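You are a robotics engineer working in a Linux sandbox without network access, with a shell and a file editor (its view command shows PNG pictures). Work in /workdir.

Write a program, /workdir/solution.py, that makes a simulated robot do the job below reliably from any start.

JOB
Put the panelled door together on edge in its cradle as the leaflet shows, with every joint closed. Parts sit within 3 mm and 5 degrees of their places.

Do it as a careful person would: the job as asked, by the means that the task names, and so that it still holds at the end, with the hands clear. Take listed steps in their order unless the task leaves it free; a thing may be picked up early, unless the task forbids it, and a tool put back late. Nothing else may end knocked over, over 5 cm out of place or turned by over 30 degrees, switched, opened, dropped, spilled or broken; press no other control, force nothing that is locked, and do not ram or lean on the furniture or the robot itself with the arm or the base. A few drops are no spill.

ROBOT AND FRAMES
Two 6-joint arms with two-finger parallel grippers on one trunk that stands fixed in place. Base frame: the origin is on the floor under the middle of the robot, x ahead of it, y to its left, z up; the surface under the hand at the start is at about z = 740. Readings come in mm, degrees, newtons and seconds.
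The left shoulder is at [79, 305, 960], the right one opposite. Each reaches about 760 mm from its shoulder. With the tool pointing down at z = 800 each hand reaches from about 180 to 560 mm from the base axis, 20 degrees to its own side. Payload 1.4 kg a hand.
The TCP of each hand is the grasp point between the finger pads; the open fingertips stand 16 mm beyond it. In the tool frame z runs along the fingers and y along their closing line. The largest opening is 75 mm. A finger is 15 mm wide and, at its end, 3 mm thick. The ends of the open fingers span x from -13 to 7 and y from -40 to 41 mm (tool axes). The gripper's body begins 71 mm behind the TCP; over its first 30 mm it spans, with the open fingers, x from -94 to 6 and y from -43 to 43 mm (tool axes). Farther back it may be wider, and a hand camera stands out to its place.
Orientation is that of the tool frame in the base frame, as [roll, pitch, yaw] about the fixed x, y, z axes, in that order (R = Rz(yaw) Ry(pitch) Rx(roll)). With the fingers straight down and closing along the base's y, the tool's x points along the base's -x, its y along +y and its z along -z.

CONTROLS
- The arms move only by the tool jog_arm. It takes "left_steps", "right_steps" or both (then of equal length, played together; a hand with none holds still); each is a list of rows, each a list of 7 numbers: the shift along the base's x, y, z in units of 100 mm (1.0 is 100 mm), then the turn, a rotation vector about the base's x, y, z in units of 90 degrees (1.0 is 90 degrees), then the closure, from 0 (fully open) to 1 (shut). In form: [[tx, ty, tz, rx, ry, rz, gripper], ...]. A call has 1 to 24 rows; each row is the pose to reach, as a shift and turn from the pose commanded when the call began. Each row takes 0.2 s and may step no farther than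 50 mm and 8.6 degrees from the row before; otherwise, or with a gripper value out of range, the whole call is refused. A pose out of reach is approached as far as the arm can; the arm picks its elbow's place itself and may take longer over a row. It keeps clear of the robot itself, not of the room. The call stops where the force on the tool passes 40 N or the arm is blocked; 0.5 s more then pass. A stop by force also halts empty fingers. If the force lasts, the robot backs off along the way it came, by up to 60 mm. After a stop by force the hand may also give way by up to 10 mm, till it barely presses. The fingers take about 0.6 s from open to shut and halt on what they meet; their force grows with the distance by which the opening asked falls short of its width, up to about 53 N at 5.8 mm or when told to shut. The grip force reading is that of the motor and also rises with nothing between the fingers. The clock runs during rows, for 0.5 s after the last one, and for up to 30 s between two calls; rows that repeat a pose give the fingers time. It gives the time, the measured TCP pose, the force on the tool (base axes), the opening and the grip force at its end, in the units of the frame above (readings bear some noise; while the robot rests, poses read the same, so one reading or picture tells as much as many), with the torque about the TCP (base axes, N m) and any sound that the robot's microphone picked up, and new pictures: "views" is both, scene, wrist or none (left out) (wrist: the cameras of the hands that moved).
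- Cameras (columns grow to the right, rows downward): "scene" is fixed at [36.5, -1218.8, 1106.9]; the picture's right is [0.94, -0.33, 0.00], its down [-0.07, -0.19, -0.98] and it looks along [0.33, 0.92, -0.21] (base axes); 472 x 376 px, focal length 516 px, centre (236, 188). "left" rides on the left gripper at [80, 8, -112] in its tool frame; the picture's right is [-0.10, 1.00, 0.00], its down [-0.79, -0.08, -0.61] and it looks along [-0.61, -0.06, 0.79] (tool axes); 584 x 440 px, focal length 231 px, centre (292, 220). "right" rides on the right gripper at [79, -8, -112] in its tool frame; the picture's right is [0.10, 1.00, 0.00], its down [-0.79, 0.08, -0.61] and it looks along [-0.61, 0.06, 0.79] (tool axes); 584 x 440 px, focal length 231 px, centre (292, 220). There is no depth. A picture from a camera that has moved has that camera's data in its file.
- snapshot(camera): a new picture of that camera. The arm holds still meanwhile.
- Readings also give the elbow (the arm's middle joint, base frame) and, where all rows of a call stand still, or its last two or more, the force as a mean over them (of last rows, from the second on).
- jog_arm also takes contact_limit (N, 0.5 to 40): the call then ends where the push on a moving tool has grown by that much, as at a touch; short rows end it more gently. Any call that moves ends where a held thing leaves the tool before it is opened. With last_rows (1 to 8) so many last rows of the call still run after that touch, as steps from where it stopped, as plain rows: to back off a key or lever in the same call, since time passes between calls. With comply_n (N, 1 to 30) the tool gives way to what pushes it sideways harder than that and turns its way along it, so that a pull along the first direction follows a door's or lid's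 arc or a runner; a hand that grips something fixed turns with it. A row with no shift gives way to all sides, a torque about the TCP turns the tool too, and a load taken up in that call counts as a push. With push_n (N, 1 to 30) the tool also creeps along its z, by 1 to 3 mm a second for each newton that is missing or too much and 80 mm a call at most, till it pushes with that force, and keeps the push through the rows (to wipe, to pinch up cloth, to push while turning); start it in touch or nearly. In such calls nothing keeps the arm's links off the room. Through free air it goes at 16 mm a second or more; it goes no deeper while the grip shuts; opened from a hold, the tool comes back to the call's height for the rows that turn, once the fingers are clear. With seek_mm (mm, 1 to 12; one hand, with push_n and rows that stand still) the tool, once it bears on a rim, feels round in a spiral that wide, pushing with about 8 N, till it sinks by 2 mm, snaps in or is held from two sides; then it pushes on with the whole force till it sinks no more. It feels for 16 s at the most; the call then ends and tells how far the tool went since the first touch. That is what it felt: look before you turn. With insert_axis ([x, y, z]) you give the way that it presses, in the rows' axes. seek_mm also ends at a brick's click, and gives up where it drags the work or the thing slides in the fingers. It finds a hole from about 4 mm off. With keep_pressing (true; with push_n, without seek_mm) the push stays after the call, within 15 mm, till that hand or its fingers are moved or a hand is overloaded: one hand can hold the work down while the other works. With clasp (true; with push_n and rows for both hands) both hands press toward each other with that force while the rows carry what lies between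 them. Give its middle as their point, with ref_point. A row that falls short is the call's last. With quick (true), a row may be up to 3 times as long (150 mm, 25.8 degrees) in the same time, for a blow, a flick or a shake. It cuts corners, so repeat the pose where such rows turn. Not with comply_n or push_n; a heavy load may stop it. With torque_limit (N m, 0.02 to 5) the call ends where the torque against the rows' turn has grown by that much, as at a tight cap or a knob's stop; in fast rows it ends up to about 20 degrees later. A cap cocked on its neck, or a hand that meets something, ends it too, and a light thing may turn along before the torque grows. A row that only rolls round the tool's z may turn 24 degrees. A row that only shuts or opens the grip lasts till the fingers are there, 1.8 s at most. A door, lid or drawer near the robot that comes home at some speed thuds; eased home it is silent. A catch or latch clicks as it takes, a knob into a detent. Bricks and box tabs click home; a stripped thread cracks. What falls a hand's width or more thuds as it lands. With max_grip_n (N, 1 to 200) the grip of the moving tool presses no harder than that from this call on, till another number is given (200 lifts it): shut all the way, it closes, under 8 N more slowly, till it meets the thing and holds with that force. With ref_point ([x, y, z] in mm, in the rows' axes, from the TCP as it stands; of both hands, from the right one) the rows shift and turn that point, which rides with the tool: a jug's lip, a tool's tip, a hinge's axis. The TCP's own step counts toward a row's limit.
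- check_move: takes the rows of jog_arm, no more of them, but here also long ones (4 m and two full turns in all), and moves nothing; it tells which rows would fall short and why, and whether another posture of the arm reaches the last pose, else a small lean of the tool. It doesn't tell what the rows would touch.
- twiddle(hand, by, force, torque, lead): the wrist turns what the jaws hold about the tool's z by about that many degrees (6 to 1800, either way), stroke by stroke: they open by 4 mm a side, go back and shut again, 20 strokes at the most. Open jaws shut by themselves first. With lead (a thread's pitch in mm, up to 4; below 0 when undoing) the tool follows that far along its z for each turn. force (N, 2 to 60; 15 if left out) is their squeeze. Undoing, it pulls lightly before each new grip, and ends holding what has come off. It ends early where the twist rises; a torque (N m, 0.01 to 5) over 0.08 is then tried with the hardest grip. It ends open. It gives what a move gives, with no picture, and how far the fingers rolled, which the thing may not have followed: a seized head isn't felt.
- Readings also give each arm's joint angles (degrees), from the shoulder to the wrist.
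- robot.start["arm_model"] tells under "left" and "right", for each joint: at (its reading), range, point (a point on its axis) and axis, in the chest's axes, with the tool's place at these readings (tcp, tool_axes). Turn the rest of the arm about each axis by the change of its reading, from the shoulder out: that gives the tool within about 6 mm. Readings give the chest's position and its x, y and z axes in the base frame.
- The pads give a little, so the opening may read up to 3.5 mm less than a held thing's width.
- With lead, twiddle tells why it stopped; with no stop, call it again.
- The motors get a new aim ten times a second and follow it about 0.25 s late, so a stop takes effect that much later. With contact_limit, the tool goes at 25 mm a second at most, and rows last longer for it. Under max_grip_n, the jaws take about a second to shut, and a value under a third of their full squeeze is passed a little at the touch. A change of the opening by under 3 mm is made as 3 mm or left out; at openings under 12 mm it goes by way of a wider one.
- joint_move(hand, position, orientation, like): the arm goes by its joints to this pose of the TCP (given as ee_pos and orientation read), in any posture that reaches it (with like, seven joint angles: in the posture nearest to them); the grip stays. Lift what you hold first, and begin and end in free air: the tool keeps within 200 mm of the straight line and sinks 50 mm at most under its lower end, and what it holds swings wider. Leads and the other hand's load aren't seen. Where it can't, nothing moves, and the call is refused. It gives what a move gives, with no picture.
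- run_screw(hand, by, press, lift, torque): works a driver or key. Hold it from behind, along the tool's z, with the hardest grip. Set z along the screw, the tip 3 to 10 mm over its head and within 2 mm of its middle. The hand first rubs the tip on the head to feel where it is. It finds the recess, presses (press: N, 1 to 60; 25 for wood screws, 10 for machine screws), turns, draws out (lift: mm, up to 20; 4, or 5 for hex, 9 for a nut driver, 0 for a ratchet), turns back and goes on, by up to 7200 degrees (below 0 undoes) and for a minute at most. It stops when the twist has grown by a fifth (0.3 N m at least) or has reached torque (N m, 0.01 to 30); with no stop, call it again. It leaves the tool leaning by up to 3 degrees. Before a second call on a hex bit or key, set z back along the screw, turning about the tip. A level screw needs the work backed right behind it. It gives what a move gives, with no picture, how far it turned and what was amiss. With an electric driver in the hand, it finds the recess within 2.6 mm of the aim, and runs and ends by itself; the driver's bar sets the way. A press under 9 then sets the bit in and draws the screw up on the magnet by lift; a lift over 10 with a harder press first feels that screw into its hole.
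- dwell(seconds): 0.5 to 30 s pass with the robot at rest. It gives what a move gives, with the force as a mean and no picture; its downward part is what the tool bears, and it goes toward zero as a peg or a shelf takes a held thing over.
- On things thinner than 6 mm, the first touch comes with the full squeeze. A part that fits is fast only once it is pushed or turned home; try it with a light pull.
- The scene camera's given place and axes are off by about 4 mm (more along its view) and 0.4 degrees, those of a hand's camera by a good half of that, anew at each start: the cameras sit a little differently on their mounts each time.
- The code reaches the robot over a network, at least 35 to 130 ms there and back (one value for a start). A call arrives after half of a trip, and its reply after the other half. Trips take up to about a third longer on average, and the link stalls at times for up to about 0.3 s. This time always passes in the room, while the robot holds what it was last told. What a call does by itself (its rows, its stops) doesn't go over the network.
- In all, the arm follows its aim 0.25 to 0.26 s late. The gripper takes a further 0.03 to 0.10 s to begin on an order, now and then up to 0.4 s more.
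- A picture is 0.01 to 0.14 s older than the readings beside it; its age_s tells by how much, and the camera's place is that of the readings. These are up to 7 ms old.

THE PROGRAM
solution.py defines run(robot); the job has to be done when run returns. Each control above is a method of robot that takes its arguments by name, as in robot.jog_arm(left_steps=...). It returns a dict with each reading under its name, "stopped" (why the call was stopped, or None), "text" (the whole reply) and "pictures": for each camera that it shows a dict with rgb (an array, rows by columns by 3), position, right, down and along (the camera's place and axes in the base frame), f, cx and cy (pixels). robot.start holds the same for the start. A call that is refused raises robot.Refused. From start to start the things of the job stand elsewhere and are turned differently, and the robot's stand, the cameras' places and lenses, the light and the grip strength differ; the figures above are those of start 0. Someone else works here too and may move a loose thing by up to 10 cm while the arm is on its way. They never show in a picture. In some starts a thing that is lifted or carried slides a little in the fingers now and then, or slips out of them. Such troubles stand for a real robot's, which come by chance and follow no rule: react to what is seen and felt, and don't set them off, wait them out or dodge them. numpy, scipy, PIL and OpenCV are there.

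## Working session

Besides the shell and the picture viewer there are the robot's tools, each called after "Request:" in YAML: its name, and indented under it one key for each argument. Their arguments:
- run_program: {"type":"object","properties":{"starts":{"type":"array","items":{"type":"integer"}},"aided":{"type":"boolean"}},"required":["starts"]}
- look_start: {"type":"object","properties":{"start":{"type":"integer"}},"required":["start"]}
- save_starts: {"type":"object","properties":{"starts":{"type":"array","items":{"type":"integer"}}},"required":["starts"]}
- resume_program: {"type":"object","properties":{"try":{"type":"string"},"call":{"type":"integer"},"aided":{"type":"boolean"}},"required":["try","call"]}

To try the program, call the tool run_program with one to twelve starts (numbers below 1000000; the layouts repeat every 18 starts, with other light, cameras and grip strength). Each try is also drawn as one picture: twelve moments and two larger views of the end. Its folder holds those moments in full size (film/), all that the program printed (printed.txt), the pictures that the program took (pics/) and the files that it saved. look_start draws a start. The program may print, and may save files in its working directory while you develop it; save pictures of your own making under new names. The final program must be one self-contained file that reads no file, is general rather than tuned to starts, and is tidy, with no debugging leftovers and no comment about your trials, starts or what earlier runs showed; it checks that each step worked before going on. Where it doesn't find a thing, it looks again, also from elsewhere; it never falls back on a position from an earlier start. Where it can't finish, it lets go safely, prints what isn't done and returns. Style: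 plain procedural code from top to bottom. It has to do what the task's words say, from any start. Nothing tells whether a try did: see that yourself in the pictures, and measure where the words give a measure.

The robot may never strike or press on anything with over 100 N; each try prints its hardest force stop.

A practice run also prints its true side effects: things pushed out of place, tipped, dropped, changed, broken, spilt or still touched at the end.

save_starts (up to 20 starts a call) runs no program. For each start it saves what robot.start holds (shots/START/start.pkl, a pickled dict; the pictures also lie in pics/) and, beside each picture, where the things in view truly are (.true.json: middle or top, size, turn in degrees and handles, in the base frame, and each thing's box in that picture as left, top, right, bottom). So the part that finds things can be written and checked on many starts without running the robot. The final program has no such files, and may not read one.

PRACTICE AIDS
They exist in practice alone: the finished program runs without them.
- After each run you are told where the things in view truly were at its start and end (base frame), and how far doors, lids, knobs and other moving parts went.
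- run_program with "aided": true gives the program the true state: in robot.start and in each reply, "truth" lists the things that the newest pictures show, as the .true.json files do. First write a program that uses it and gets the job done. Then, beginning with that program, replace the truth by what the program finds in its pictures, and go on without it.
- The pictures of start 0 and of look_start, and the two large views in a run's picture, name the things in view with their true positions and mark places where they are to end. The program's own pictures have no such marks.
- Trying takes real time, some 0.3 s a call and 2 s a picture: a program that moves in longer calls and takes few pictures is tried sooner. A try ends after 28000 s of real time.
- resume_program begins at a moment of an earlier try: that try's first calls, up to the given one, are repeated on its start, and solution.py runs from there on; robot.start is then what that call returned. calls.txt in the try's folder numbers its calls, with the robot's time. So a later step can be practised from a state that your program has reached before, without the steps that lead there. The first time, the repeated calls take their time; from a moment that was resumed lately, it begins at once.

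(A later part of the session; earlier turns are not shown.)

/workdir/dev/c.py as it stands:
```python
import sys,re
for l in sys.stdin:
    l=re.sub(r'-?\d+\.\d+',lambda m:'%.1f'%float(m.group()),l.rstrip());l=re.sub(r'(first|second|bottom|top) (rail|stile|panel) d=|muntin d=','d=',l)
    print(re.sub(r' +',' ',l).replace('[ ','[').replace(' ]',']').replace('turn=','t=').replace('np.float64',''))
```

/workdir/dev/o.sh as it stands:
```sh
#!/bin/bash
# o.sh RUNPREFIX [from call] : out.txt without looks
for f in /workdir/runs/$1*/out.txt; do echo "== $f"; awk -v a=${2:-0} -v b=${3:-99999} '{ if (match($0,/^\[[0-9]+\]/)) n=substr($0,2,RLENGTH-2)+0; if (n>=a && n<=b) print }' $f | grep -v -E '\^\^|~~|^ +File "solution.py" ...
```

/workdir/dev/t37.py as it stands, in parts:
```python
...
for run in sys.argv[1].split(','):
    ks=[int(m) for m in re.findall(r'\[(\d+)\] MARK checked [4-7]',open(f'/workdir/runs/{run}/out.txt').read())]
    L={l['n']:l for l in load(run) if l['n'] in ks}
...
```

Request:
run_program:
  starts: [36,49,50,44,37,39]

```text
start 36: the program ran to its end; ended at 1052 s after 924 calls; force stops 0; side effects: none; picture: runs/031_start36/film.png
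truly, at the start (base frame, mm): ash stile middle [597.0, 9.0, 758.0], turned -73.0 degrees; ash stile middle [494.0, 339.0, 758.0], turned 25.0 degrees; ash rail middle [347.0, -213.0, 750.0], turned -106.0 degrees; ash rail middle [339.0, -420.0, 750.0], turned -97.0 degrees; ash muntin middle [338.0, -339.0, 750.0], turned -79.0 degrees; walnut panel middle [544.0, -334.0, 823.0], turned -123.0 degrees; walnut panel middle [588.0, -363.0, 823.0], turned -123.0 degrees; model drawer middle [326.0, 595.0, 760.0], turned -87.0 degrees; model drawer middle [439.0, 595.0, 760.0], turned -90.0 degrees; panel holder middle [566.0, -348.0, 752.0], turned -123.0 degrees; model drawer middle [552.0, 595.0, 760.0], turned -93.0 degrees; striped model door middle [331.0, 725.0, 793.0], turned -90.0 degrees; striped model door middle [369.0, 725.0, 793.0], turned -90.0 degrees; narrow model backboard middle [411.0, 725.0, 793.0], turned -90.0 degrees; narrow model backboard middle [449.0, 725.0, 793.0], turned -90.0 degrees; back holder middle [430.0, 725.0, 753.0], turned -90.0 degrees
truly, at the end (base frame, mm): ash stile middle [470.0, -30.0, 770.0], turned -90.0 degrees; ash stile middle [470.0, -30.0, 944.0], turned -90.0 degrees; ash rail middle [470.0, 93.0, 857.0], turned -90.0 degrees; ash rail middle [470.0, -151.0, 857.0], turned 90.0 degrees; ash muntin middle [470.0, -30.0, 857.0], turned -90.0 degrees; walnut panel middle [470.0, 31.0, 856.0], turned -90.0 degrees; walnut panel middle [470.0, -90.0, 856.0], turned -90.0 degrees; model drawer middle [326.0, 595.0, 760.0], turned -87.0 degrees; striped model door middle [331.0, 725.0, 793.0], turned -90.0 degrees; model drawer middle [439.0, 595.0, 760.0], turned -90.0 degrees; striped model door middle [369.0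, 725.0, 793.0], turned -90.0 degrees; narrow model backboard middle [411.0, 725.0, 793.0], turned -90.0 degrees; narrow model backboard middle [449.0, 725.0, 793.0], turned -90.0 degrees; back holder middle [430.0, 725.0, 753.0], turned -90.0 degrees; wide model backboard middle [487.0, 725.0, 793.0], turned -90.0 degrees; model drawer middle [552.0, 595.0, 760.0], turned -93.0 degrees
The door is together.

start 49: the program ran to its end; ended at 914 s after 806 calls; force stops 0; side effects: door panel a on the floor; picture: runs/031_start49/film.png
truly, at the start (base frame, mm): ash stile middle [306.0, 219.0, 758.0], turned -165.0 degrees; ash stile middle [354.0, 339.0, 758.0], turned -3.0 degrees; ash rail middle [267.0, -245.0, 750.0], turned -100.0 degrees; ash rail middle [258.0, -443.0, 750.0], turned -78.0 degrees; ash muntin middle [274.0, -330.0, 750.0], turned -90.0 degrees; walnut panel middle [425.0, -318.0, 823.0], turned -76.0 degrees; walnut panel middle [476.0, -305.0, 823.0], turned -76.0 degrees; model drawer middle [339.0, 595.0, 760.0], turned -90.0 degrees; model drawer middle [226.0, 595.0, 760.0], turned -87.0 degrees; model drawer middle [452.0, 595.0, 760.0], turned -93.0 degrees; narrow model backboard middle [311.0, 725.0, 793.0], turned -90.0 degrees; striped model door middle [269.0, 725.0, 793.0], turned -90.0 degrees; narrow model backboard middle [349.0, 725.0, 793.0], turned -90.0 degrees; striped model door middle [231.0, 725.0, 793.0], turned -90.0 degrees; wide model backboard middle [387.0, 725.0, 793.0], turned -90.0 degrees; wide model backboard middle [425.0, 725.0, 793.0], turned -90.0 degrees
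truly, at the end (base frame, mm): ash stile middle [370.0, -30.0, 770.0], turned 90.0 degrees; ash stile middle [354.0, 339.0, 758.0], turned -3.0 degrees; ash rail middle [370.0, 92.0, 857.0], turned -90.0 degrees; ash rail middle [370.0, -152.0, 857.0], turned 90.0 degrees; ash muntin middle [370.0, -30.0, 857.0], turned 90.0 degrees; walnut panel middle [347.0, -721.0, 6.0], turned -41.0 degrees; walnut panel middle [476.0, -305.0, 823.0], turned -76.0 degrees; model drawer middle [339.0, 595.0, 760.0], turned -90.0 degrees; striped model door middle [231.0, 725.0, 793.0], turned -90.0 degrees; back holder middle [330.0, 725.0, 753.0], turned -90.0 degrees; model drawer middle [452.0, 595.0, 760.0], turned -93.0 degrees; panel holder middle [450.0, -311.0, 752.0], turned -76.0 degrees
Trying again: something is in the way of the left hand.
Trying again: something is in the way of the left hand.
Trying again: something is in the way of the left hand.
Trying again: something is in the way of the left hand.
Trying again: something is in the way of the left hand.
Trying again: something is in the way of the left hand.
Trying again: something is in the way of the left hand.
Trying again: something is in the way of the left hand.
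Not in place: first panel, second panel, top stile.

start 50: the program ran to its end; ended at 959 s after 844 calls; force stops 0; side effects: none; picture: runs/031_start50/film.png
truly, at the start (base frame, mm): ash stile middle [345.0, 138.0, 758.0], turned -68.0 degrees; ash stile middle [400.0, 386.0, 758.0], turned 1.0 degrees; ash rail middle [338.0, -181.0, 750.0], turned -93.0 degrees; ash rail middle [358.0, -320.0, 750.0], turned -103.0 degrees; ash muntin middle [359.0, -243.0, 750.0], turned -92.0 degrees; walnut panel middle [646.0, -178.0, 823.0], turned -87.0 degrees; walnut panel middle [697.0, -175.0, 823.0], turned -87.0 degrees; leaflet middle [713.0, 141.0, 873.0], turned -82.0 degrees; panel holder middle [672.0, -176.0, 752.0], turned -87.0 degrees
truly, at the end (base frame, mm): ash stile middle [470.0, 70.0, 770.0], turned -90.0 degrees; ash stile middle [470.0, 71.0, 944.0], turned -90.0 degrees; ash rail middle [470.0, -51.0, 857.0], turned 90.0 degrees; ash muntin middle [470.0, 71.0, 857.0], turned -90.0 degrees; walnut panel middle [470.0, 131.0, 856.0], turned -90.0 degrees; walnut panel middle [470.0, 10.0, 856.0], turned -90.0 degrees; model drawer middle [326.0, 695.0, 760.0], turned -87.0 degrees; model drawer middle [439.0, 695.0, 760.0], turned -90.0 degrees; striped model door middle [331.0, 825.0, 793.0], turned -90.0 degrees; striped model door middle [369.0, 825.0, 793.0], turned -90.0 degrees; narrow model backboard middle [411.0, 825.0, 793.0], turned -90.0 degrees
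The door is together.

start 44: the program ran to its end; ended at 1077 s after 954 calls; force stops 0; side effects: none; picture: runs/031_start44/film.png
truly, at the start (base frame, mm): ash stile middle [388.0, 136.0, 758.0], turned 104.0 degrees; ash stile middle [541.0, 555.0, 758.0], turned 0.0 degrees; ash rail middle [503.0, -47.0, 750.0], turned -94.0 degrees; ash rail middle [437.0, -207.0, 750.0], turned -78.0 degrees; ash muntin middle [405.0, -114.0, 750.0], turned -93.0 degrees; walnut panel middle [593.0, -164.0, 823.0], turned -116.0 degrees; walnut panel middle [640.0, -187.0, 823.0], turned -116.0 degrees; model drawer middle [376.0, 795.0, 760.0], turned -87.0 degrees
truly, at the end (base frame, mm): ash stile middle [520.0, 170.0, 770.0], turned -90.0 degrees; ash stile middle [541.0, 555.0, 758.0], turned 0.0 degrees; ash rail middle [520.0, 292.0, 857.0], turned -90.0 degrees; ash rail middle [520.0, 48.0, 857.0], turned 90.0 degrees; ash muntin middle [600.0, 155.0, 802.0], turned -104.0 degrees; walnut panel middle [465.0, 204.0, 776.0], turned -123.0 degrees; walnut panel middle [637.0, -186.0, 823.0], turned -116.0 degrees; model drawer middle [376.0, 795.0, 760.0], turned -87.0 degrees
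Trying again: the bottom stile doesn't go in.
Trying again: the right hand didn't get the first panel.
Trying again: no hand can bring the first panel to its place.
Trying again: no hand can bring the first panel to its place.
Trying again: the right hand didn't get the first panel.
Trying again: I can't find the first panel and the muntin.
Not in place: muntin, first panel, second panel, top stile.

start 37: the program ran to its end; ended at 1434 s after 1170 calls; force stops 0; side effects: none; picture: runs/031_start37/film.png
truly, at the start (base frame, mm): ash stile middle [258.0, 57.0, 758.0], turned -84.0 degrees; ash stile middle [418.0, 417.0, 758.0], turned 17.0 degrees; ash rail middle [294.0, -136.0, 750.0], turned -90.0 degrees; ash rail middle [334.0, -365.0, 750.0], turned -79.0 degrees; ash muntin middle [263.0, -231.0, 750.0], turned -115.0 degrees; walnut panel middle [447.0, -241.0, 823.0], turned -67.0 degrees; walnut panel middle [495.0, -221.0, 823.0], turned -67.0 degrees; panel holder middle [471.0, -231.0, 752.0], turned -67.0 degrees; leaflet middle [600.0, 85.0, 873.0], turned -86.0 degrees
truly, at the end (base frame, mm): ash stile middle [370.0, 70.0, 770.0], turned -90.0 degrees; ash stile middle [515.0, 429.0, 750.0], turned 1.0 degrees; ash rail middle [370.0, 192.0, 857.0], turned -90.0 degrees; ash rail middle [370.0, -52.0, 857.0], turned 90.0 degrees; ash muntin middle [370.0, 70.0, 857.0], turned -90.0 degrees; walnut panel middle [370.0, 131.0, 856.0], turned 90.0 degrees; walnut panel middle [370.0, 9.0, 856.0], turned 90.0 degrees; panel holder middle [469.0, -231.0, 752.0], turned -67.0 degrees
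Trying again: the top stile doesn't go in.
Trying again: no hand can bring the top stile to its place.
Trying again: no hand can bring the top stile to its place.
Trying again: no hand can bring the top stile to its place.
Trying again: no hand can bring the top stile to its place.
Trying again: no hand can bring the top stile to its place.
Trying again: no hand can bring the top stile to its place.
Trying again: no hand can bring the top stile to its place.
Not in place: top stile.

start 39: the program ran to its end; ended at 1091 s after 972 calls; force stops 0; side effects: none; picture: runs/031_start39/film.png
truly, at the start (base frame, mm): ash stile middle [549.0, 30.0, 758.0], turned -91.0 degrees; ash stile middle [560.0, 311.0, 758.0], turned -13.0 degrees; ash rail middle [432.0, -258.0, 750.0], turned -105.0 degrees; ash rail middle [431.0, -454.0, 750.0], turned -72.0 degrees; ash muntin middle [433.0, -369.0, 750.0], turned -92.0 degrees; walnut panel middle [633.0, -328.0, 823.0], turned -122.0 degrees; walnut panel middle [677.0, -356.0, 823.0], turned -122.0 degrees; panel holder middle [655.0, -342.0, 752.0], turned -122.0 degrees
truly, at the end (base frame, mm): ash stile middle [470.0, -30.0, 770.0], turned -90.0 degrees; ash stile middle [470.0, -29.0, 944.0], turned -90.0 degrees; ash rail middle [470.0, 93.0, 857.0], turned -90.0 degrees; ash rail middle [470.0, -151.0, 857.0], turned 90.0 degrees; ash muntin middle [470.0, -29.0, 857.0], turned -90.0 degrees; walnut panel middle [470.0, 31.0, 856.0], turned -90.0 degrees; walnut panel middle [470.0, -89.0, 856.0], turned -90.0 degrees; model drawer middle [439.0, 595.0, 760.0], turned -90.0 degrees; back holder middle [430.0, 725.0, 753.0], turned -90.0 degrees; model drawer middle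 [552.0, 595.0, 760.0], turned -93.0 degrees; wide model backboard middle [525.0, 725.0, 793.0], turned -90.0 degrees
The door is together.
```

```bash
cd /workdir; grep -H TRIAL runs/031*/out.txt | sed 's#runs/031_start##;s#/out.txt##;s/TRIAL //' | cut -c1-150; grep -H 'MARK end' runs/031*/out.txt
```

```text
36:[266] fir d=1.7 3.0 144.8 t=0.8 -0.2 0.0 tips 1.6,0.4 1.8,0.4 1.4,0.1 rocks 2 True z=130.9
36:[281] fir d=0.9 -0.2 145.4 t=-0.0 -0.3 -0.0 tips -2.8,0.0 -0.6,0.6 -0.9,0.1 rocks 2 True z=131.7
36:[299] fir d=-1.7 -2.7 143.8 t=-0.4 0.5 -0.1 tips -0.9,1.6 0.5,0.8 -0.1,0.6 rocks 3 True z=132.1
36:[317] fir d=-2.0 1.5 145.1 t=0.2 0.0 0.0 tips 0.3,0.3 1.3,0.3 0.5,0.3 rocks 3 True z=133.5
36:[329] fir d=0.3 1.8 145.0 t=0.0 0.1 0.1 tips 0.8,0.6 1.5,0.4 0.7,0.4 rocks 1 True z=124.2
36:[341] fir d=-0.3 -0.7 145.2 t=0.2 -0.2 -0.0 tips 2.1,0.2 1.7,-0.1 1.6,-0.2 rocks 1 True z=126.3
36:[353] fir d=1.9 -0.1 145.1 t=-0.0 0.2 -0.2 tips 1.7,0.1 1.1,-0.1 1.1,-0.1 rocks 1 True z=125.9
36:[371] fir d=-3.2 -0.0 144.9 t=-0.1 0.1 0.2 tips 0.8,-0.0 1.3,-0.2 0.5,0.0 rocks 3 True z=134.5
36:[519] top d=0.4 -3.3 18.8 t=-0.0 -0.8 -0.5 tips 2.8,0.1 1.5,0.3 1.3,-0.1 rocks 4 False z=18.4
36:[537] top d=-0.1 -3.0 19.2 t=-0.0 -0.2 -0.0 tips 1.9,-0.4 1.4,-0.3 0.9,-0.6 rocks 4 True z=2.2
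36:[555] top d=1.1 -1.3 18.8 t=-0.2 -0.1 -0.1 tips 2.6,-0.0 1.7,0.2 1.7,-0.3 rocks 3 True z=2.6
36:[576] top d=0.9 -1.0 19.0 t=-0.1 0.0 -0.0 tips 2.6,-0.2 2.2,0.1 1.9,-0.3 rocks 4 True z=2.0
36:[591] top d=1.2 1.7 19.1 t=-0.1 -0.0 -0.2 tips 2.6,-0.4 2.0,0.1 2.0,-0.4 rocks 2 True z=5.0
37:[248] fir d=3.0 4.2 144.1 t=0.9 -0.7 -0.7 tips 0.5,1.5 1.7,-0.9 1.0,-0.0 rocks 1 True z=124.7
37:[257] fir d=6.7 -9.6 132.7 t=-2.3 -1.2 -1.1 tips 2.2,-0.6 6.6,-0.2 2.8,-0.4 rocks 0 True z=134.7
37:[269] fir d=-0.5 1.5 145.0 t=1.3 0.5 0.7 tips 1.5,-0.2 1.1,-0.2 1.1,-0.2 rocks 1 True z=133.3
37:[284] fir d=-6.7 -0.4 148.4 t=-0.1 1.0 0.3 tips 1.2,-0.7 1.4,-1.0 1.2,-0.4 rocks 1 True z=127.1
37:[302] fir d=-2.4 3.1 143.5 t=0.9 0.4 0.3 tips 1.2,-0.6 1.0,-0.2 1.0,-0.2 rocks 2 True z=128.7
37:[317] fir d=-1.3 3.6 143.0 t=0.3 0.2 0.3 tips 3.2,1.6 1.5,-0.9 1.7,-0.0 rocks 1 True z=130.9
37:[341] fir d=0.1 -2.2 145.0 t=0.0 -0.1 -0.0 tips 1.1,-0.4 1.5,-1.0 1.2,-0.4 rocks 4 True z=133.6
37:[356] fir d=0.6 3.7 143.0 t=0.4 -0.3 -0.2 tips 3.3,1.8 1.8,0.1 1.8,0.3 rocks 1 True z=126.1
37:[504] top d=-8.5 6.8 17.2 t=0.4 -4.3 -1.4 tips 5.0,-0.9 -0.6,-0.3 1.5,-0.5 rocks 4 False z=0.1
37:[522] top d=0.2 1.5 18.9 t=-0.1 -0.7 0.3 tips 6.1,-0.7 5.3,-1.0 3.7,-0.7 rocks 4 False z=19.1
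37:[540] top d=3.2 0.9 19.0 t=-0.1 -0.0 1.1 tips 7.1,-1.2 6.6,-1.8 4.8,-1.1 rocks 4 False z=18.5
37:[558] top d=0.3 3.7 18.9 t=-0.3 -0.4 1.1 tips 2.7,-0.6 3.8,-1.4 2.8,-0.7 rocks 4 False z=-0.9
37:[576] top d=3.7 2.7 18.8 t=-0.1 -0.2 0.3 tips 7.1,-1.0 6.1,-1.3 4.6,-0.5 rocks 4 False z=18.9
39:[302] fir d=-1.4 1.5 144.1 t=0.9 0.1 0.0 tips 0.1,-0.1 2.4,-0.0 0.5,-0.2 rocks 4 True z=128.8
39:[323] fir d=-1.0 3.3 145.1 t=-0.4 0.0 -0.1 tips -0.6,0.5 0.9,-0.6 0.3,-0.0 rocks 4 True z=129.4
39:[335] fir d=0.0 -2.1 144.5 t=0.3 0.3 0.2 tips -0.1,-0.1 0.9,-1.0 0.1,0.0 rocks 1 True z=126.0
39:[350] fir d=1.5 0.8 144.5 t=0.0 -0.5 0.0 tips -0.2,-0.4 1.1,-0.9 0.1,-0.4 rocks 2 True z=131.7
39:[371] fir d=-4.6 -0.2 146.5 t=-0.6 0.5 0.1 tips 0.1,-0.8 1.3,-0.6 0.6,-0.3 rocks 4 False z=124.9
39:[380] fir d=6.0 0.5 143.7 t=0.3 -0.5 -0.2 tips 1.8,-1.4 3.8,0.2 1.7,-0.5 rocks 1 True z=125.8
39:[389] fir d=1.2 1.5 137.8 t=-0.2 0.3 -0.1 tips 0.4,-0.3 0.9,-1.0 0.5,-0.4 rocks 0 True z=137.9
39:[404] fir d=-0.2 3.3 145.6 t=-0.0 -0.3 0.2 tips -0.5,0.0 1.2,-1.1 0.2,-0.4 rocks 2 True z=130.0
39:[538] top d=4.8 -2.3 18.6 t=-0.0 -2.6 -0.0 tips 5.2,-0.7 4.5,0.2 5.6,0.4 rocks 2 True z=3.5
39:[553] top d=-12.0 6.7 7.8 t=0.7 3.1 0.4 tips 1.7,0.5 1.4,0.6 1.8,0.3 rocks 1 True z=3.6
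39:[577] top d=5.6 -1.7 18.3 t=0.0 -1.4 0.1 tips 5.0,-0.4 4.6,0.1 5.8,1.4 rocks 4 False z=17.5
39:[595] top d=-6.7 -1.4 18.9 t=0.0 1.0 0.1 tips 1.9,-0.1 1.5,0.2 1.5,-0.2 rocks 3 True z=4.5
39:[616] top d=-3.5 -0.3 18.5 t=0.1 0.1 -0.3 tips 2.1,-0.3 1.1,-0.0 1.1,-0.2 rocks 3 True z=3.2
44:[431] fir d=-5.0 -0.5 144.8 t=-1.3 1.2 0.0 tips 1.4,0.4 1.5,-0.5 0.5,-0.1 rocks 4 False z=122.5
44:[446] fir d=-0.4 -2.6 147.7 t=0.1 -0.2 0.3 tips 0.9,0.9 -0.2,-1.2 -0.3,0.1 rocks 2 True z=111.1
44:[470] fir d=3.0 3.8 144.0 t=1.4 -1.1 0.1 tips 0.3,1.1 -0.1,0.3 -0.1,0.3 rocks 4 False z=120.0
44:[476] fir d=-3.3 -4.0 129.8 t=-1.3 1.5 -0.1 tips 0.8,0.2 -0.1,0.3 0.0,0.3 rocks 0 True z=130.9
44:[485] fir d=-0.0 -0.5 131.7 t=0.0 0.1 -0.1 tips -0.7,-0.2 -0.6,0.2 -0.5,0.2 rocks 0 True z=131.7
44:[494] fir d=2.1 -2.5 133.4 t=-0.9 0.5 -0.5 tips -1.1,0.0 -1.1,0.0 -1.1,0.0 rocks 0 True z=134.2
44:[503] fir d=-4.4 1.2 114.3 t=-1.0 1.6 0.2 tips -1.5,0.4 0.1,1.3 -0.8,0.3 rocks 0 True z=115.2
44:[512] fir d=-2.7 -2.6 112.7 t=-1.4 1.1 -0.1 tips 1.1,-0.1 -0.0,0.0 -0.0,0.0 rocks 0 True z=113.9
50:[246] fir d=-0.9 1.6 144.2 t=0.5 -0.1 0.2 tips 1.1,0.9 0.7,-0.3 0.1,0.0 rocks 1 True z=124.9
50:[258] fir d=2.2 -2.2 148.2 t=0.4 -0.5 -0.7 tips 0.2,-0.3 0.5,-1.2 0.1,-0.4 rocks 1 True z=136.1
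50:[267] fir d=-2.0 -2.6 139.2 t=-0.9 0.9 0.0 tips 0.4,-0.3 0.3,-1.2 0.3,-0.4 rocks 0 True z=140.0
50:[279] fir d=0.4 0.2 144.6 t=-0.0 -0.1 0.2 tips 1.6,0.1 0.8,-0.7 0.6,-0.3 rocks 1 True z=126.3
50:[288] fir d=-0.5 -2.6 139.5 t=-0.4 0.5 0.2 tips -0.8,-0.1 -0.4,-2.1 -0.5,-0.3 rocks 0 True z=139.9
50:[306] fir d=-2.5 4.8 144.7 t=0.3 -0.4 0.3 tips -0.3,0.1 0.5,-0.2 0.0,-0.0 rocks 3 True z=131.2
50:[324] fir d=-0.2 3.0 144.5 t=-0.1 0.2 0.3 tips 1.4,1.0 0.9,-0.4 0.6,-0.0 rocks 3 True z=130.1
50:[336] fir d=-0.6 -1.2 144.0 t=0.1 0.3 0.0 tips 0.6,-0.9 1.4,-0.1 0.6,-0.2 rocks 1 True z=126.2
50:[476] top d=-0.6 -3.8 18.5 t=-0.1 -0.6 -0.3 tips 1.9,-0.2 1.7,0.1 1.3,-0.4 rocks 2 True z=2.5
50:[491] top d=1.1 -0.3 18.7 t=-0.1 -0.2 0.3 tips 1.8,0.0 1.5,-0.1 2.2,-0.3 rocks 2 True z=2.4
50:[512] top d=1.1 2.5 18.6 t=-0.0 0.2 0.3 tips 1.1,0.1 0.9,0.1 1.1,-0.4 rocks 4 False z=18.0
50:[530] top d=1.4 2.1 17.8 t=-0.0 -0.1 -0.1 tips 1.1,0.4 0.8,0.5 1.3,1.1 rocks 4 False z=17.7
50:[545] top d=-2.7 -1.9 19.2 t=-0.0 0.3 -0.2 tips 2.2,-0.2 1.7,-0.1 1.4,-0.6 rocks 3 True z=1.7
runs/031_start36/out.txt:[625] MARK end t=1052.2 cpu=83 real=813 checks=299
runs/031_start37/out.txt:[795] MARK end t=1434.1 cpu=176 real=1202 checks=375
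runs/031_start39/out.txt:[659] MARK end t=1090.7 cpu=74 real=813 checks=313
runs/031_start44/out.txt:[618] MARK end t=1076.9 cpu=68 real=666 checks=336
runs/031_start49/out.txt:[488] MARK end t=913.6 cpu=72 real=575 checks=318
runs/031_start50/out.txt:[574] MARK end t=959.0 cpu=67 real=716 checks=270
```

```bash
cd /workdir; for s in 49 44 37; do echo == $s; grep -E 'MARK|plan|STOP|TRACE|CHECK' runs/031_start$s/out.txt | sed 's/ cpu=.*//' | cut -c1-120 | awk '!s[$0]++' | tail -n +14 | head -30; done
```

```text
== 49
[171] TRACE settle:810 < reach_for:1377 < close_on:1384 < hand_over:1494 < run:1804
[180] plan second rail rlr c11.6 p-0,-3 dir-1/50 h0
[180] MARK fetched second rail t=313.9
[202] MARK handed t=355.8
[216] MARK handed t=384.3
[228] CHECK right hand would fall short: row 3, 4, 5, 6, 9, 10, 11, 12, 13, 14 (row 3: the arm would meet the robot's bo
[228] CHECK right hand would fall short: row 3, 4, 5, 9, 10, 11 (row 3: the arm would meet the robot's body; short by 4.
[237] MARK checked 3 -0.1/-0.1 t=420.9
[240] plan muntin ----NONE----
[240] plan muntin rl c6.1 p0,25 dir-1/50 h0
[240] plan muntin rl c6.8 p0,39 dir-1/60 h0
[240] plan muntin rl c6.1 p0,39 dir-1/60 h0
[258] MARK turn muntin 0.0
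[258] plan muntin rl c6.0 p0,39 dir-1/65 h0
[268] MARK fetched muntin t=490.4
[280] MARK PRINT Trying again: something is in the way of the left hand.
[280] TRACE settle:810 < reach_for:1377 < close_on:1384 < hand_over:1494 < run:1804
[289] plan muntin rl c5.7 p0,39 dir-1/65 h0
[289] MARK fetched muntin t=536.7
[299] MARK PRINT Trying again: something is in the way of the left hand.
[299] TRACE settle:810 < reach_for:1377 < close_on:1384 < hand_over:1494 < run:1804
[308] plan muntin rl c6.0 p0,53 dir-1/65 h0
[308] MARK fetched muntin t=569.6
[324] MARK PRINT Trying again: something is in the way of the left hand.
[324] TRACE settle:810 < reach_for:1377 < close_on:1384 < hand_over:1494 < run:1804
[333] plan muntin rl c6.0 p0,39 dir-1/65 h0
[333] MARK fetched muntin t=609.6
[343] MARK PRINT Trying again: something is in the way of the left hand.
[343] TRACE settle:810 < reach_for:1377 < close_on:1384 < hand_over:1494 < run:1804
[352] plan muntin rl c6.0 p0,39 dir-1/65 h0
== 44
[215] MARK fetched second rail t=383.8
[232] MARK handed t=419.3
[268] MARK checked 3 0.2/0.2 t=477.1
[271] plan muntin r c0.9 p0,-17 dir-0/70 h0
[281] MARK fetched muntin t=506.0
[301] STOPPED stopped in row 17 (right hand): the arm was blocked; the commanded pose is now the measured one
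[311] MARK checked 4 0.5/0.5 t=558.8
[314] plan first panel rlr c10.6 p0,52 dir90/95 h60
[336] MARK freed True [ 594.93 -176.19  739.65] [-21.     1.76 116.67]
[337] MARK fetched first panel t=624.1
[352] MARK handed t=660.6
[359] MARK PRINT Trying again: the right hand didn't get the first panel.
[359] TRACE hand_over:1495 < run:1804
[367] plan first panel ----NONE----
[367] MARK PRINT Trying again: no hand can bring the first panel to its place.
[367] TRACE fetch:1473 < run:1802
[374] plan first panel ----NONE----
[374] MARK PRINT Trying again: no hand can bring the first panel to its place.
[374] TRACE fetch:1473 < run:1802
[381] plan first panel lr c7.1 p0,66 dir90/100 h60
[381] MARK fetched first panel t=703.5
[386] MARK PRINT Trying again: the right hand didn't get the first panel.
[386] TRACE hand_over:1495 < run:1804
[394] plan first panel lr c6.7 p0,52 dir90/95 h60
[394] MARK fetched first panel t=727.8
[411] MARK handed t=761.6
[545] MARK checked 3 -0.1/-0.1 t=945.2
[610] MARK PRINT Trying again: I can't find the first panel and the muntin.
[610] TRACE survey:1064 < find_missing:1124 < fetch:1466 < run:1802
[618] MARK PRINT Not in place: muntin, first panel, second panel, top stile.
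== 37
[184] MARK fetched muntin t=360.9
[217] MARK checked 4 -0.1/-0.1 t=430.2
[220] plan first panel r c3.3 p40,66 dir90/65 h24
[236] MARK freed True [ 478.5  -233.59  739.37] [-26.03  -0.25 119.09]
[237] MARK fetched first panel t=478.1
[413] MARK checked 5 -1.5/-1.5 t=704.5
[416] plan second panel r c0.5 p0,52 dir90/45 h0
[435] MARK freed True [ 474.34 -234.72  739.35] [ 24.77   0.16 113.51]
[436] MARK fetched second panel t=771.2
[464] MARK checked 6 -0.5/-0.5 t=815.5
[467] plan top stile l c1.1 p0,3 dir-90/25 h0
[484] MARK fetched top stile t=852.6
[735] MARK PRINT Trying again: the top stile doesn't go in.
[735] TRACE put_in:1709 < run:1806
[743] plan top stile ----NONE----
[743] MARK PRINT Trying again: no hand can bring the top stile to its place.
[743] TRACE fetch:1473 < run:1802
[750] plan top stile ----NONE----
[750] MARK PRINT Trying again: no hand can bring the top stile to its place.
[750] TRACE fetch:1473 < run:1802
[757] plan top stile ----NONE----
[757] MARK PRINT Trying again: no hand can bring the top stile to its place.
[757] TRACE fetch:1473 < run:1802
[764] plan top stile ----NONE----
[764] MARK PRINT Trying again: no hand can bring the top stile to its place.
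[764] TRACE fetch:1473 < run:1802
[771] plan top stile ----NONE----
[771] MARK PRINT Trying again: no hand can bring the top stile to its place.
[771] TRACE fetch:1473 < run:1802
[778] plan top stile ----NONE----
```

```bash
cd /workdir; dev/o.sh 031_start37 484 640 | grep -v -E 'press' | python3 dev/c.py | cut -c1-130 | awk 'NR<22 || NR>48' | head -52; python3 dev/pv.py 031_start37 489,492,504,510,579,740 3 1
```

```text
== /workdir/runs/031_start37/out.txt
[484] MARK fetched top stile t=852.6 cpu=65 real=556 checks=250
[490] poke [0. 0. 0. 0. 0. 0.] d=-10.2 6.1 16.7 t=-1.0 -4.4 -2.0 F=2 -2 9 w=19.9
[492] watch d=-8.5 6.8 17.2 t=0.4 -4.3 -1.4 F=2 -2 9 w=19.9 tips 5.0,-0.9 -0.6,-0.3 1.5,-0.5
[495] watch d=-12.9 14.9 13.4 t=3.0 -2.7 -1.2 F=-5 3 3 w=19.9 tips -0.5,1.0 0.7,-1.9 1.3,-0.2
[498] watch d=-22.6 22.1 -5.0 t=5.3 0.4 -0.7 F=-5 4 -3 w=19.9 tips -0.6,-3.3 2.9,-2.4 -1.3,-0.5
[501] watch d=-19.5 24.7 -7.1 t=3.3 -0.4 -0.0 F=-5 4 -3 w=19.9 tips 1.3,-1.6 1.5,-3.7 2.6,-1.2
[504] watch d=-19.8 24.5 -7.6 t=3.7 -0.4 -0.1 F=-5 4 -3 w=19.9 tips 1.9,-0.3 2.5,-3.1 2.9,-1.1
[504] TRIAL top d=-8.5 6.8 17.2 t=0.4 -4.3 -1.4 tips 5.0,-0.9 -0.6,-0.3 1.5,-0.5 rocks 4 False z=0.1
[505] watch d=-38.0 33.7 28.1 t=2.7 -2.2 -0.8 F=-1 0 -5 w=19.9 tips 0.0,0.0 0.0,0.0 0.0,0.0
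[507] watch d=-37.0 34.6 27.5 t=2.9 -2.1 -0.7 F=-1 0 -5 w=19.9 tips 0.3,-0.3 0.1,-0.2 0.3,-0.0
[508] poke [6.1 -8.1 0. -0.4 4.3 1.4] d=-1.4 1.3 19.1 t=-1.3 -0.5 0.2 F=3 -1 9 w=19.9
[510] watch d=0.2 1.5 18.9 t=-0.1 -0.7 0.3 F=3 -1 9 w=19.9 tips 6.1,-0.7 5.3,-1.0 3.7,-0.7
[513] watch d=-4.6 5.7 18.2 t=-0.1 -5.1 -1.1 F=-4 1 4 w=19.9 tips 2.2,0.1 2.0,0.6 1.4,-0.9
[516] watch d=-5.7 6.2 18.2 t=-0.1 -5.2 -1.4 F=-3 1 5 w=19.9 tips 1.1,0.0 1.3,0.3 1.4,-0.1
[519] watch d=-5.2 8.0 18.2 t=-0.1 -4.9 -1.1 F=-3 2 6 w=19.9 tips 1.7,-0.2 1.7,0.6 1.5,-0.3
[521] REFIT top stile 0.4>0.8 [-0. 0.1 0.5] [0.4 -0. 0.1]
[522] watch d=-5.4 7.9 18.4 t=-0.4 -4.5 -0.7 F=-4 2 4 w=19.9 tips -2.3,0.6 -2.9,0.9 -1.6,-0.4
[522] TRIAL top d=0.2 1.5 18.9 t=-0.1 -0.7 0.3 tips 6.1,-0.7 5.3,-1.0 3.7,-0.7 rocks 4 False z=19.1
[523] watch d=-19.8 17.7 28.4 t=-1.1 -7.2 -1.1 F=2 -1 -1 w=19.9 tips 0.0,0.0 0.0,0.0 0.0,0.0
[525] watch d=-18.4 18.3 27.1 t=-0.6 -7.1 -1.1 F=2 -1 -1 w=19.9 tips 0.9,-0.0 0.4,-0.2 0.9,-0.1
[577] watch d=-17.0 17.9 28.7 t=-1.1 -8.9 -1.4 F=2 -1 -1 w=19.9 tips 0.0,0.0 0.0,0.0 0.0,0.0
[579] watch d=-15.9 18.3 28.0 t=-1.0 -9.0 -1.5 F=2 -1 -1 w=19.9 tips 1.2,-0.1 1.2,-0.2 1.1,-0.5
[580] poke [0. 0. 0. 0. 0. 0.] d=-1.2 11.7 18.3 t=-0.1 -5.7 -0.1 F=2 -0 10 w=19.9
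[582] watch d=-0.8 11.3 18.0 t=-0.1 -5.6 -0.1 F=2 -0 10 w=19.9 tips 9.1,-1.1 8.1,-1.3 6.1,-0.7
[583] poke [0.8 -8. -0. 0.1 5.6 0.1] d=-1.9 4.0 19.8 t=-0.2 0.5 0.1 F=3 0 9 w=19.9
[585] watch d=-1.7 3.4 19.1 t=-0.2 0.5 0.0 F=3 0 9 w=19.9 tips 6.9,-1.0 7.0,-1.7 5.4,-0.6
[586] poke [2.5 -8. -0. 0.3 5.1 0.1] d=-0.3 2.3 19.4 t=-0.2 -0.2 0.0 F=3 -1 10 w=19.9
[588] watch d=0.0 1.5 19.0 t=-0.2 -0.0 -0.1 F=3 -1 10 w=19.9 tips 5.7,-0.8 5.9,-1.5 4.8,-1.4
[591] watch d=-0.8 9.6 18.6 t=-0.1 -6.1 -0.8 F=-4 0 6 w=19.9 tips 3.2,0.4 5.3,-0.5 4.5,-2.1
[594] watch d=-8.7 12.1 17.1 t=0.6 -5.5 -1.8 F=-4 2 7 w=19.9 tips -0.3,0.5 2.9,-0.4 2.9,-0.4
[597] watch d=-7.7 16.7 14.1 t=2.1 -4.4 -0.6 F=-4 1 8 w=19.9 tips 3.9,-0.7 5.0,-0.7 4.8,-0.3
[598] poke [2.4 -8. -0. 0.4 5.2 0.2] d=-6.1 2.7 18.7 t=-0.0 1.0 -0.1 F=2 -1 11 w=19.9
[600] watch d=-5.3 2.3 18.2 t=0.1 1.0 -0.0 F=2 -1 11 w=19.9 tips 5.4,-1.0 5.4,-1.3 4.6,-0.6
[601] poke [4.2 -8. -0. 0.4 4.8 0.2] d=-2.2 1.6 19.2 t=-0.2 0.3 -0.0 F=2 -1 10 w=19.9
[603] watch d=-0.8 1.5 18.7 t=-0.3 0.1 -0.0 F=2 -1 10 w=19.9 tips 2.2,-0.4 2.1,-0.4 2.5,-0.7
[606] REFIT top stile 0.5>0.6 [0.1 11.9 0.2] [0. 0.2 0.]
[606] watch d=-18.4 37.1 -9.0 t=3.4 -0.1 -0.1 F=-5 2 -3 w=19.9 tips 0.8,-1.1 0.7,-1.0 0.3,-0.7
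[609] watch d=-19.4 27.2 -9.0 t=4.0 -0.5 0.5 F=-5 3 -3 w=19.9 tips 0.5,-0.9 -2.1,-0.8 -1.1,-1.4
[612] watch d=-20.4 21.1 -8.3 t=3.4 -0.4 0.1 F=-5 2 -3 w=19.9 tips 2.8,-1.3 3.1,-1.2 2.8,-0.5
[613] poke [5.1 -8. -0. 0.5 4.7 0.2] d=-1.1 -0.3 20.6 t=-1.0 0.0 -0.5 F=3 0 9 w=19.9
[615] watch d=0.0 -0.5 20.2 t=-1.0 0.0 -0.3 F=3 0 9 w=19.9 tips 2.4,-0.6 2.4,-0.6 3.0,-1.8
[618] watch d=-2.8 8.6 18.8 t=-0.5 -6.3 -0.8 F=-3 1 6 w=19.9 tips 2.6,0.2 4.0,-0.6 3.4,-0.6
[621] watch d=-5.2 8.1 18.9 t=-0.7 -4.6 -0.9 F=-5 1 6 w=19.9 tips 2.0,-0.0 3.1,-0.3 3.0,-0.6
[624] watch d=-6.9 9.5 19.0 t=-0.8 -5.2 -0.7 F=-4 1 7 w=19.9 tips 2.1,-0.0 2.1,0.1 3.1,-0.3
[625] poke [5.9 -8. -0. 0.8 4.5 0.3] d=2.6 -0.7 20.2 t=-0.8 -0.6 -0.0 F=2 0 8 w=19.9
[627] watch d=3.1 -1.1 20.0 t=-0.8 -0.4 0.0 F=2 0 8 w=19.9 tips 3.0,-0.4 3.0,-0.4 3.4,-0.7
[628] watch d=-11.2 7.7 30.8 t=-1.5 -2.7 0.1 F=3 -2 -1 w=19.9 tips 0.0,0.0 0.0,0.0 0.0,0.0
[629] poke [0. 0. 0. 0. 0. 0.] d=-2.6 8.8 20.0 t=-1.0 -5.7 -0.7 F=2 -1 9 w=19.9
[631] watch d=-1.7 8.3 19.4 t=-0.9 -5.7 -0.7 F=2 -1 9 w=19.9 tips 4.2,-0.4 4.2,-0.4 4.7,-0.6
[632] poke [1.7 -8. -0. 0.9 5.7 0.7] d=0.8 0.0 20.2 t=-0.7 -0.1 0.1 F=3 -0 9 w=19.9
[634] watch d=0.7 -1.1 20.4 t=-0.8 0.2 -0.1 F=3 -0 9 w=19.9 tips 3.3,-0.5 3.3,-0.5 4.1,-1.2Traceback (most recent call last):
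  File "/workdir/dev/pv.py", line 17, in <module>
    raw=k.endswith('r');l=L[int(k.rstrip('r'))];S,v=state(l)
                                                    ~~~~~^^^
  File "/workdir/dev/pv.py", line 13, in state
    return S,take_view(S,l['args']['camera'])
                         ~~~~~~~~~^^^^^^^^^^
KeyError: 'camera'
```

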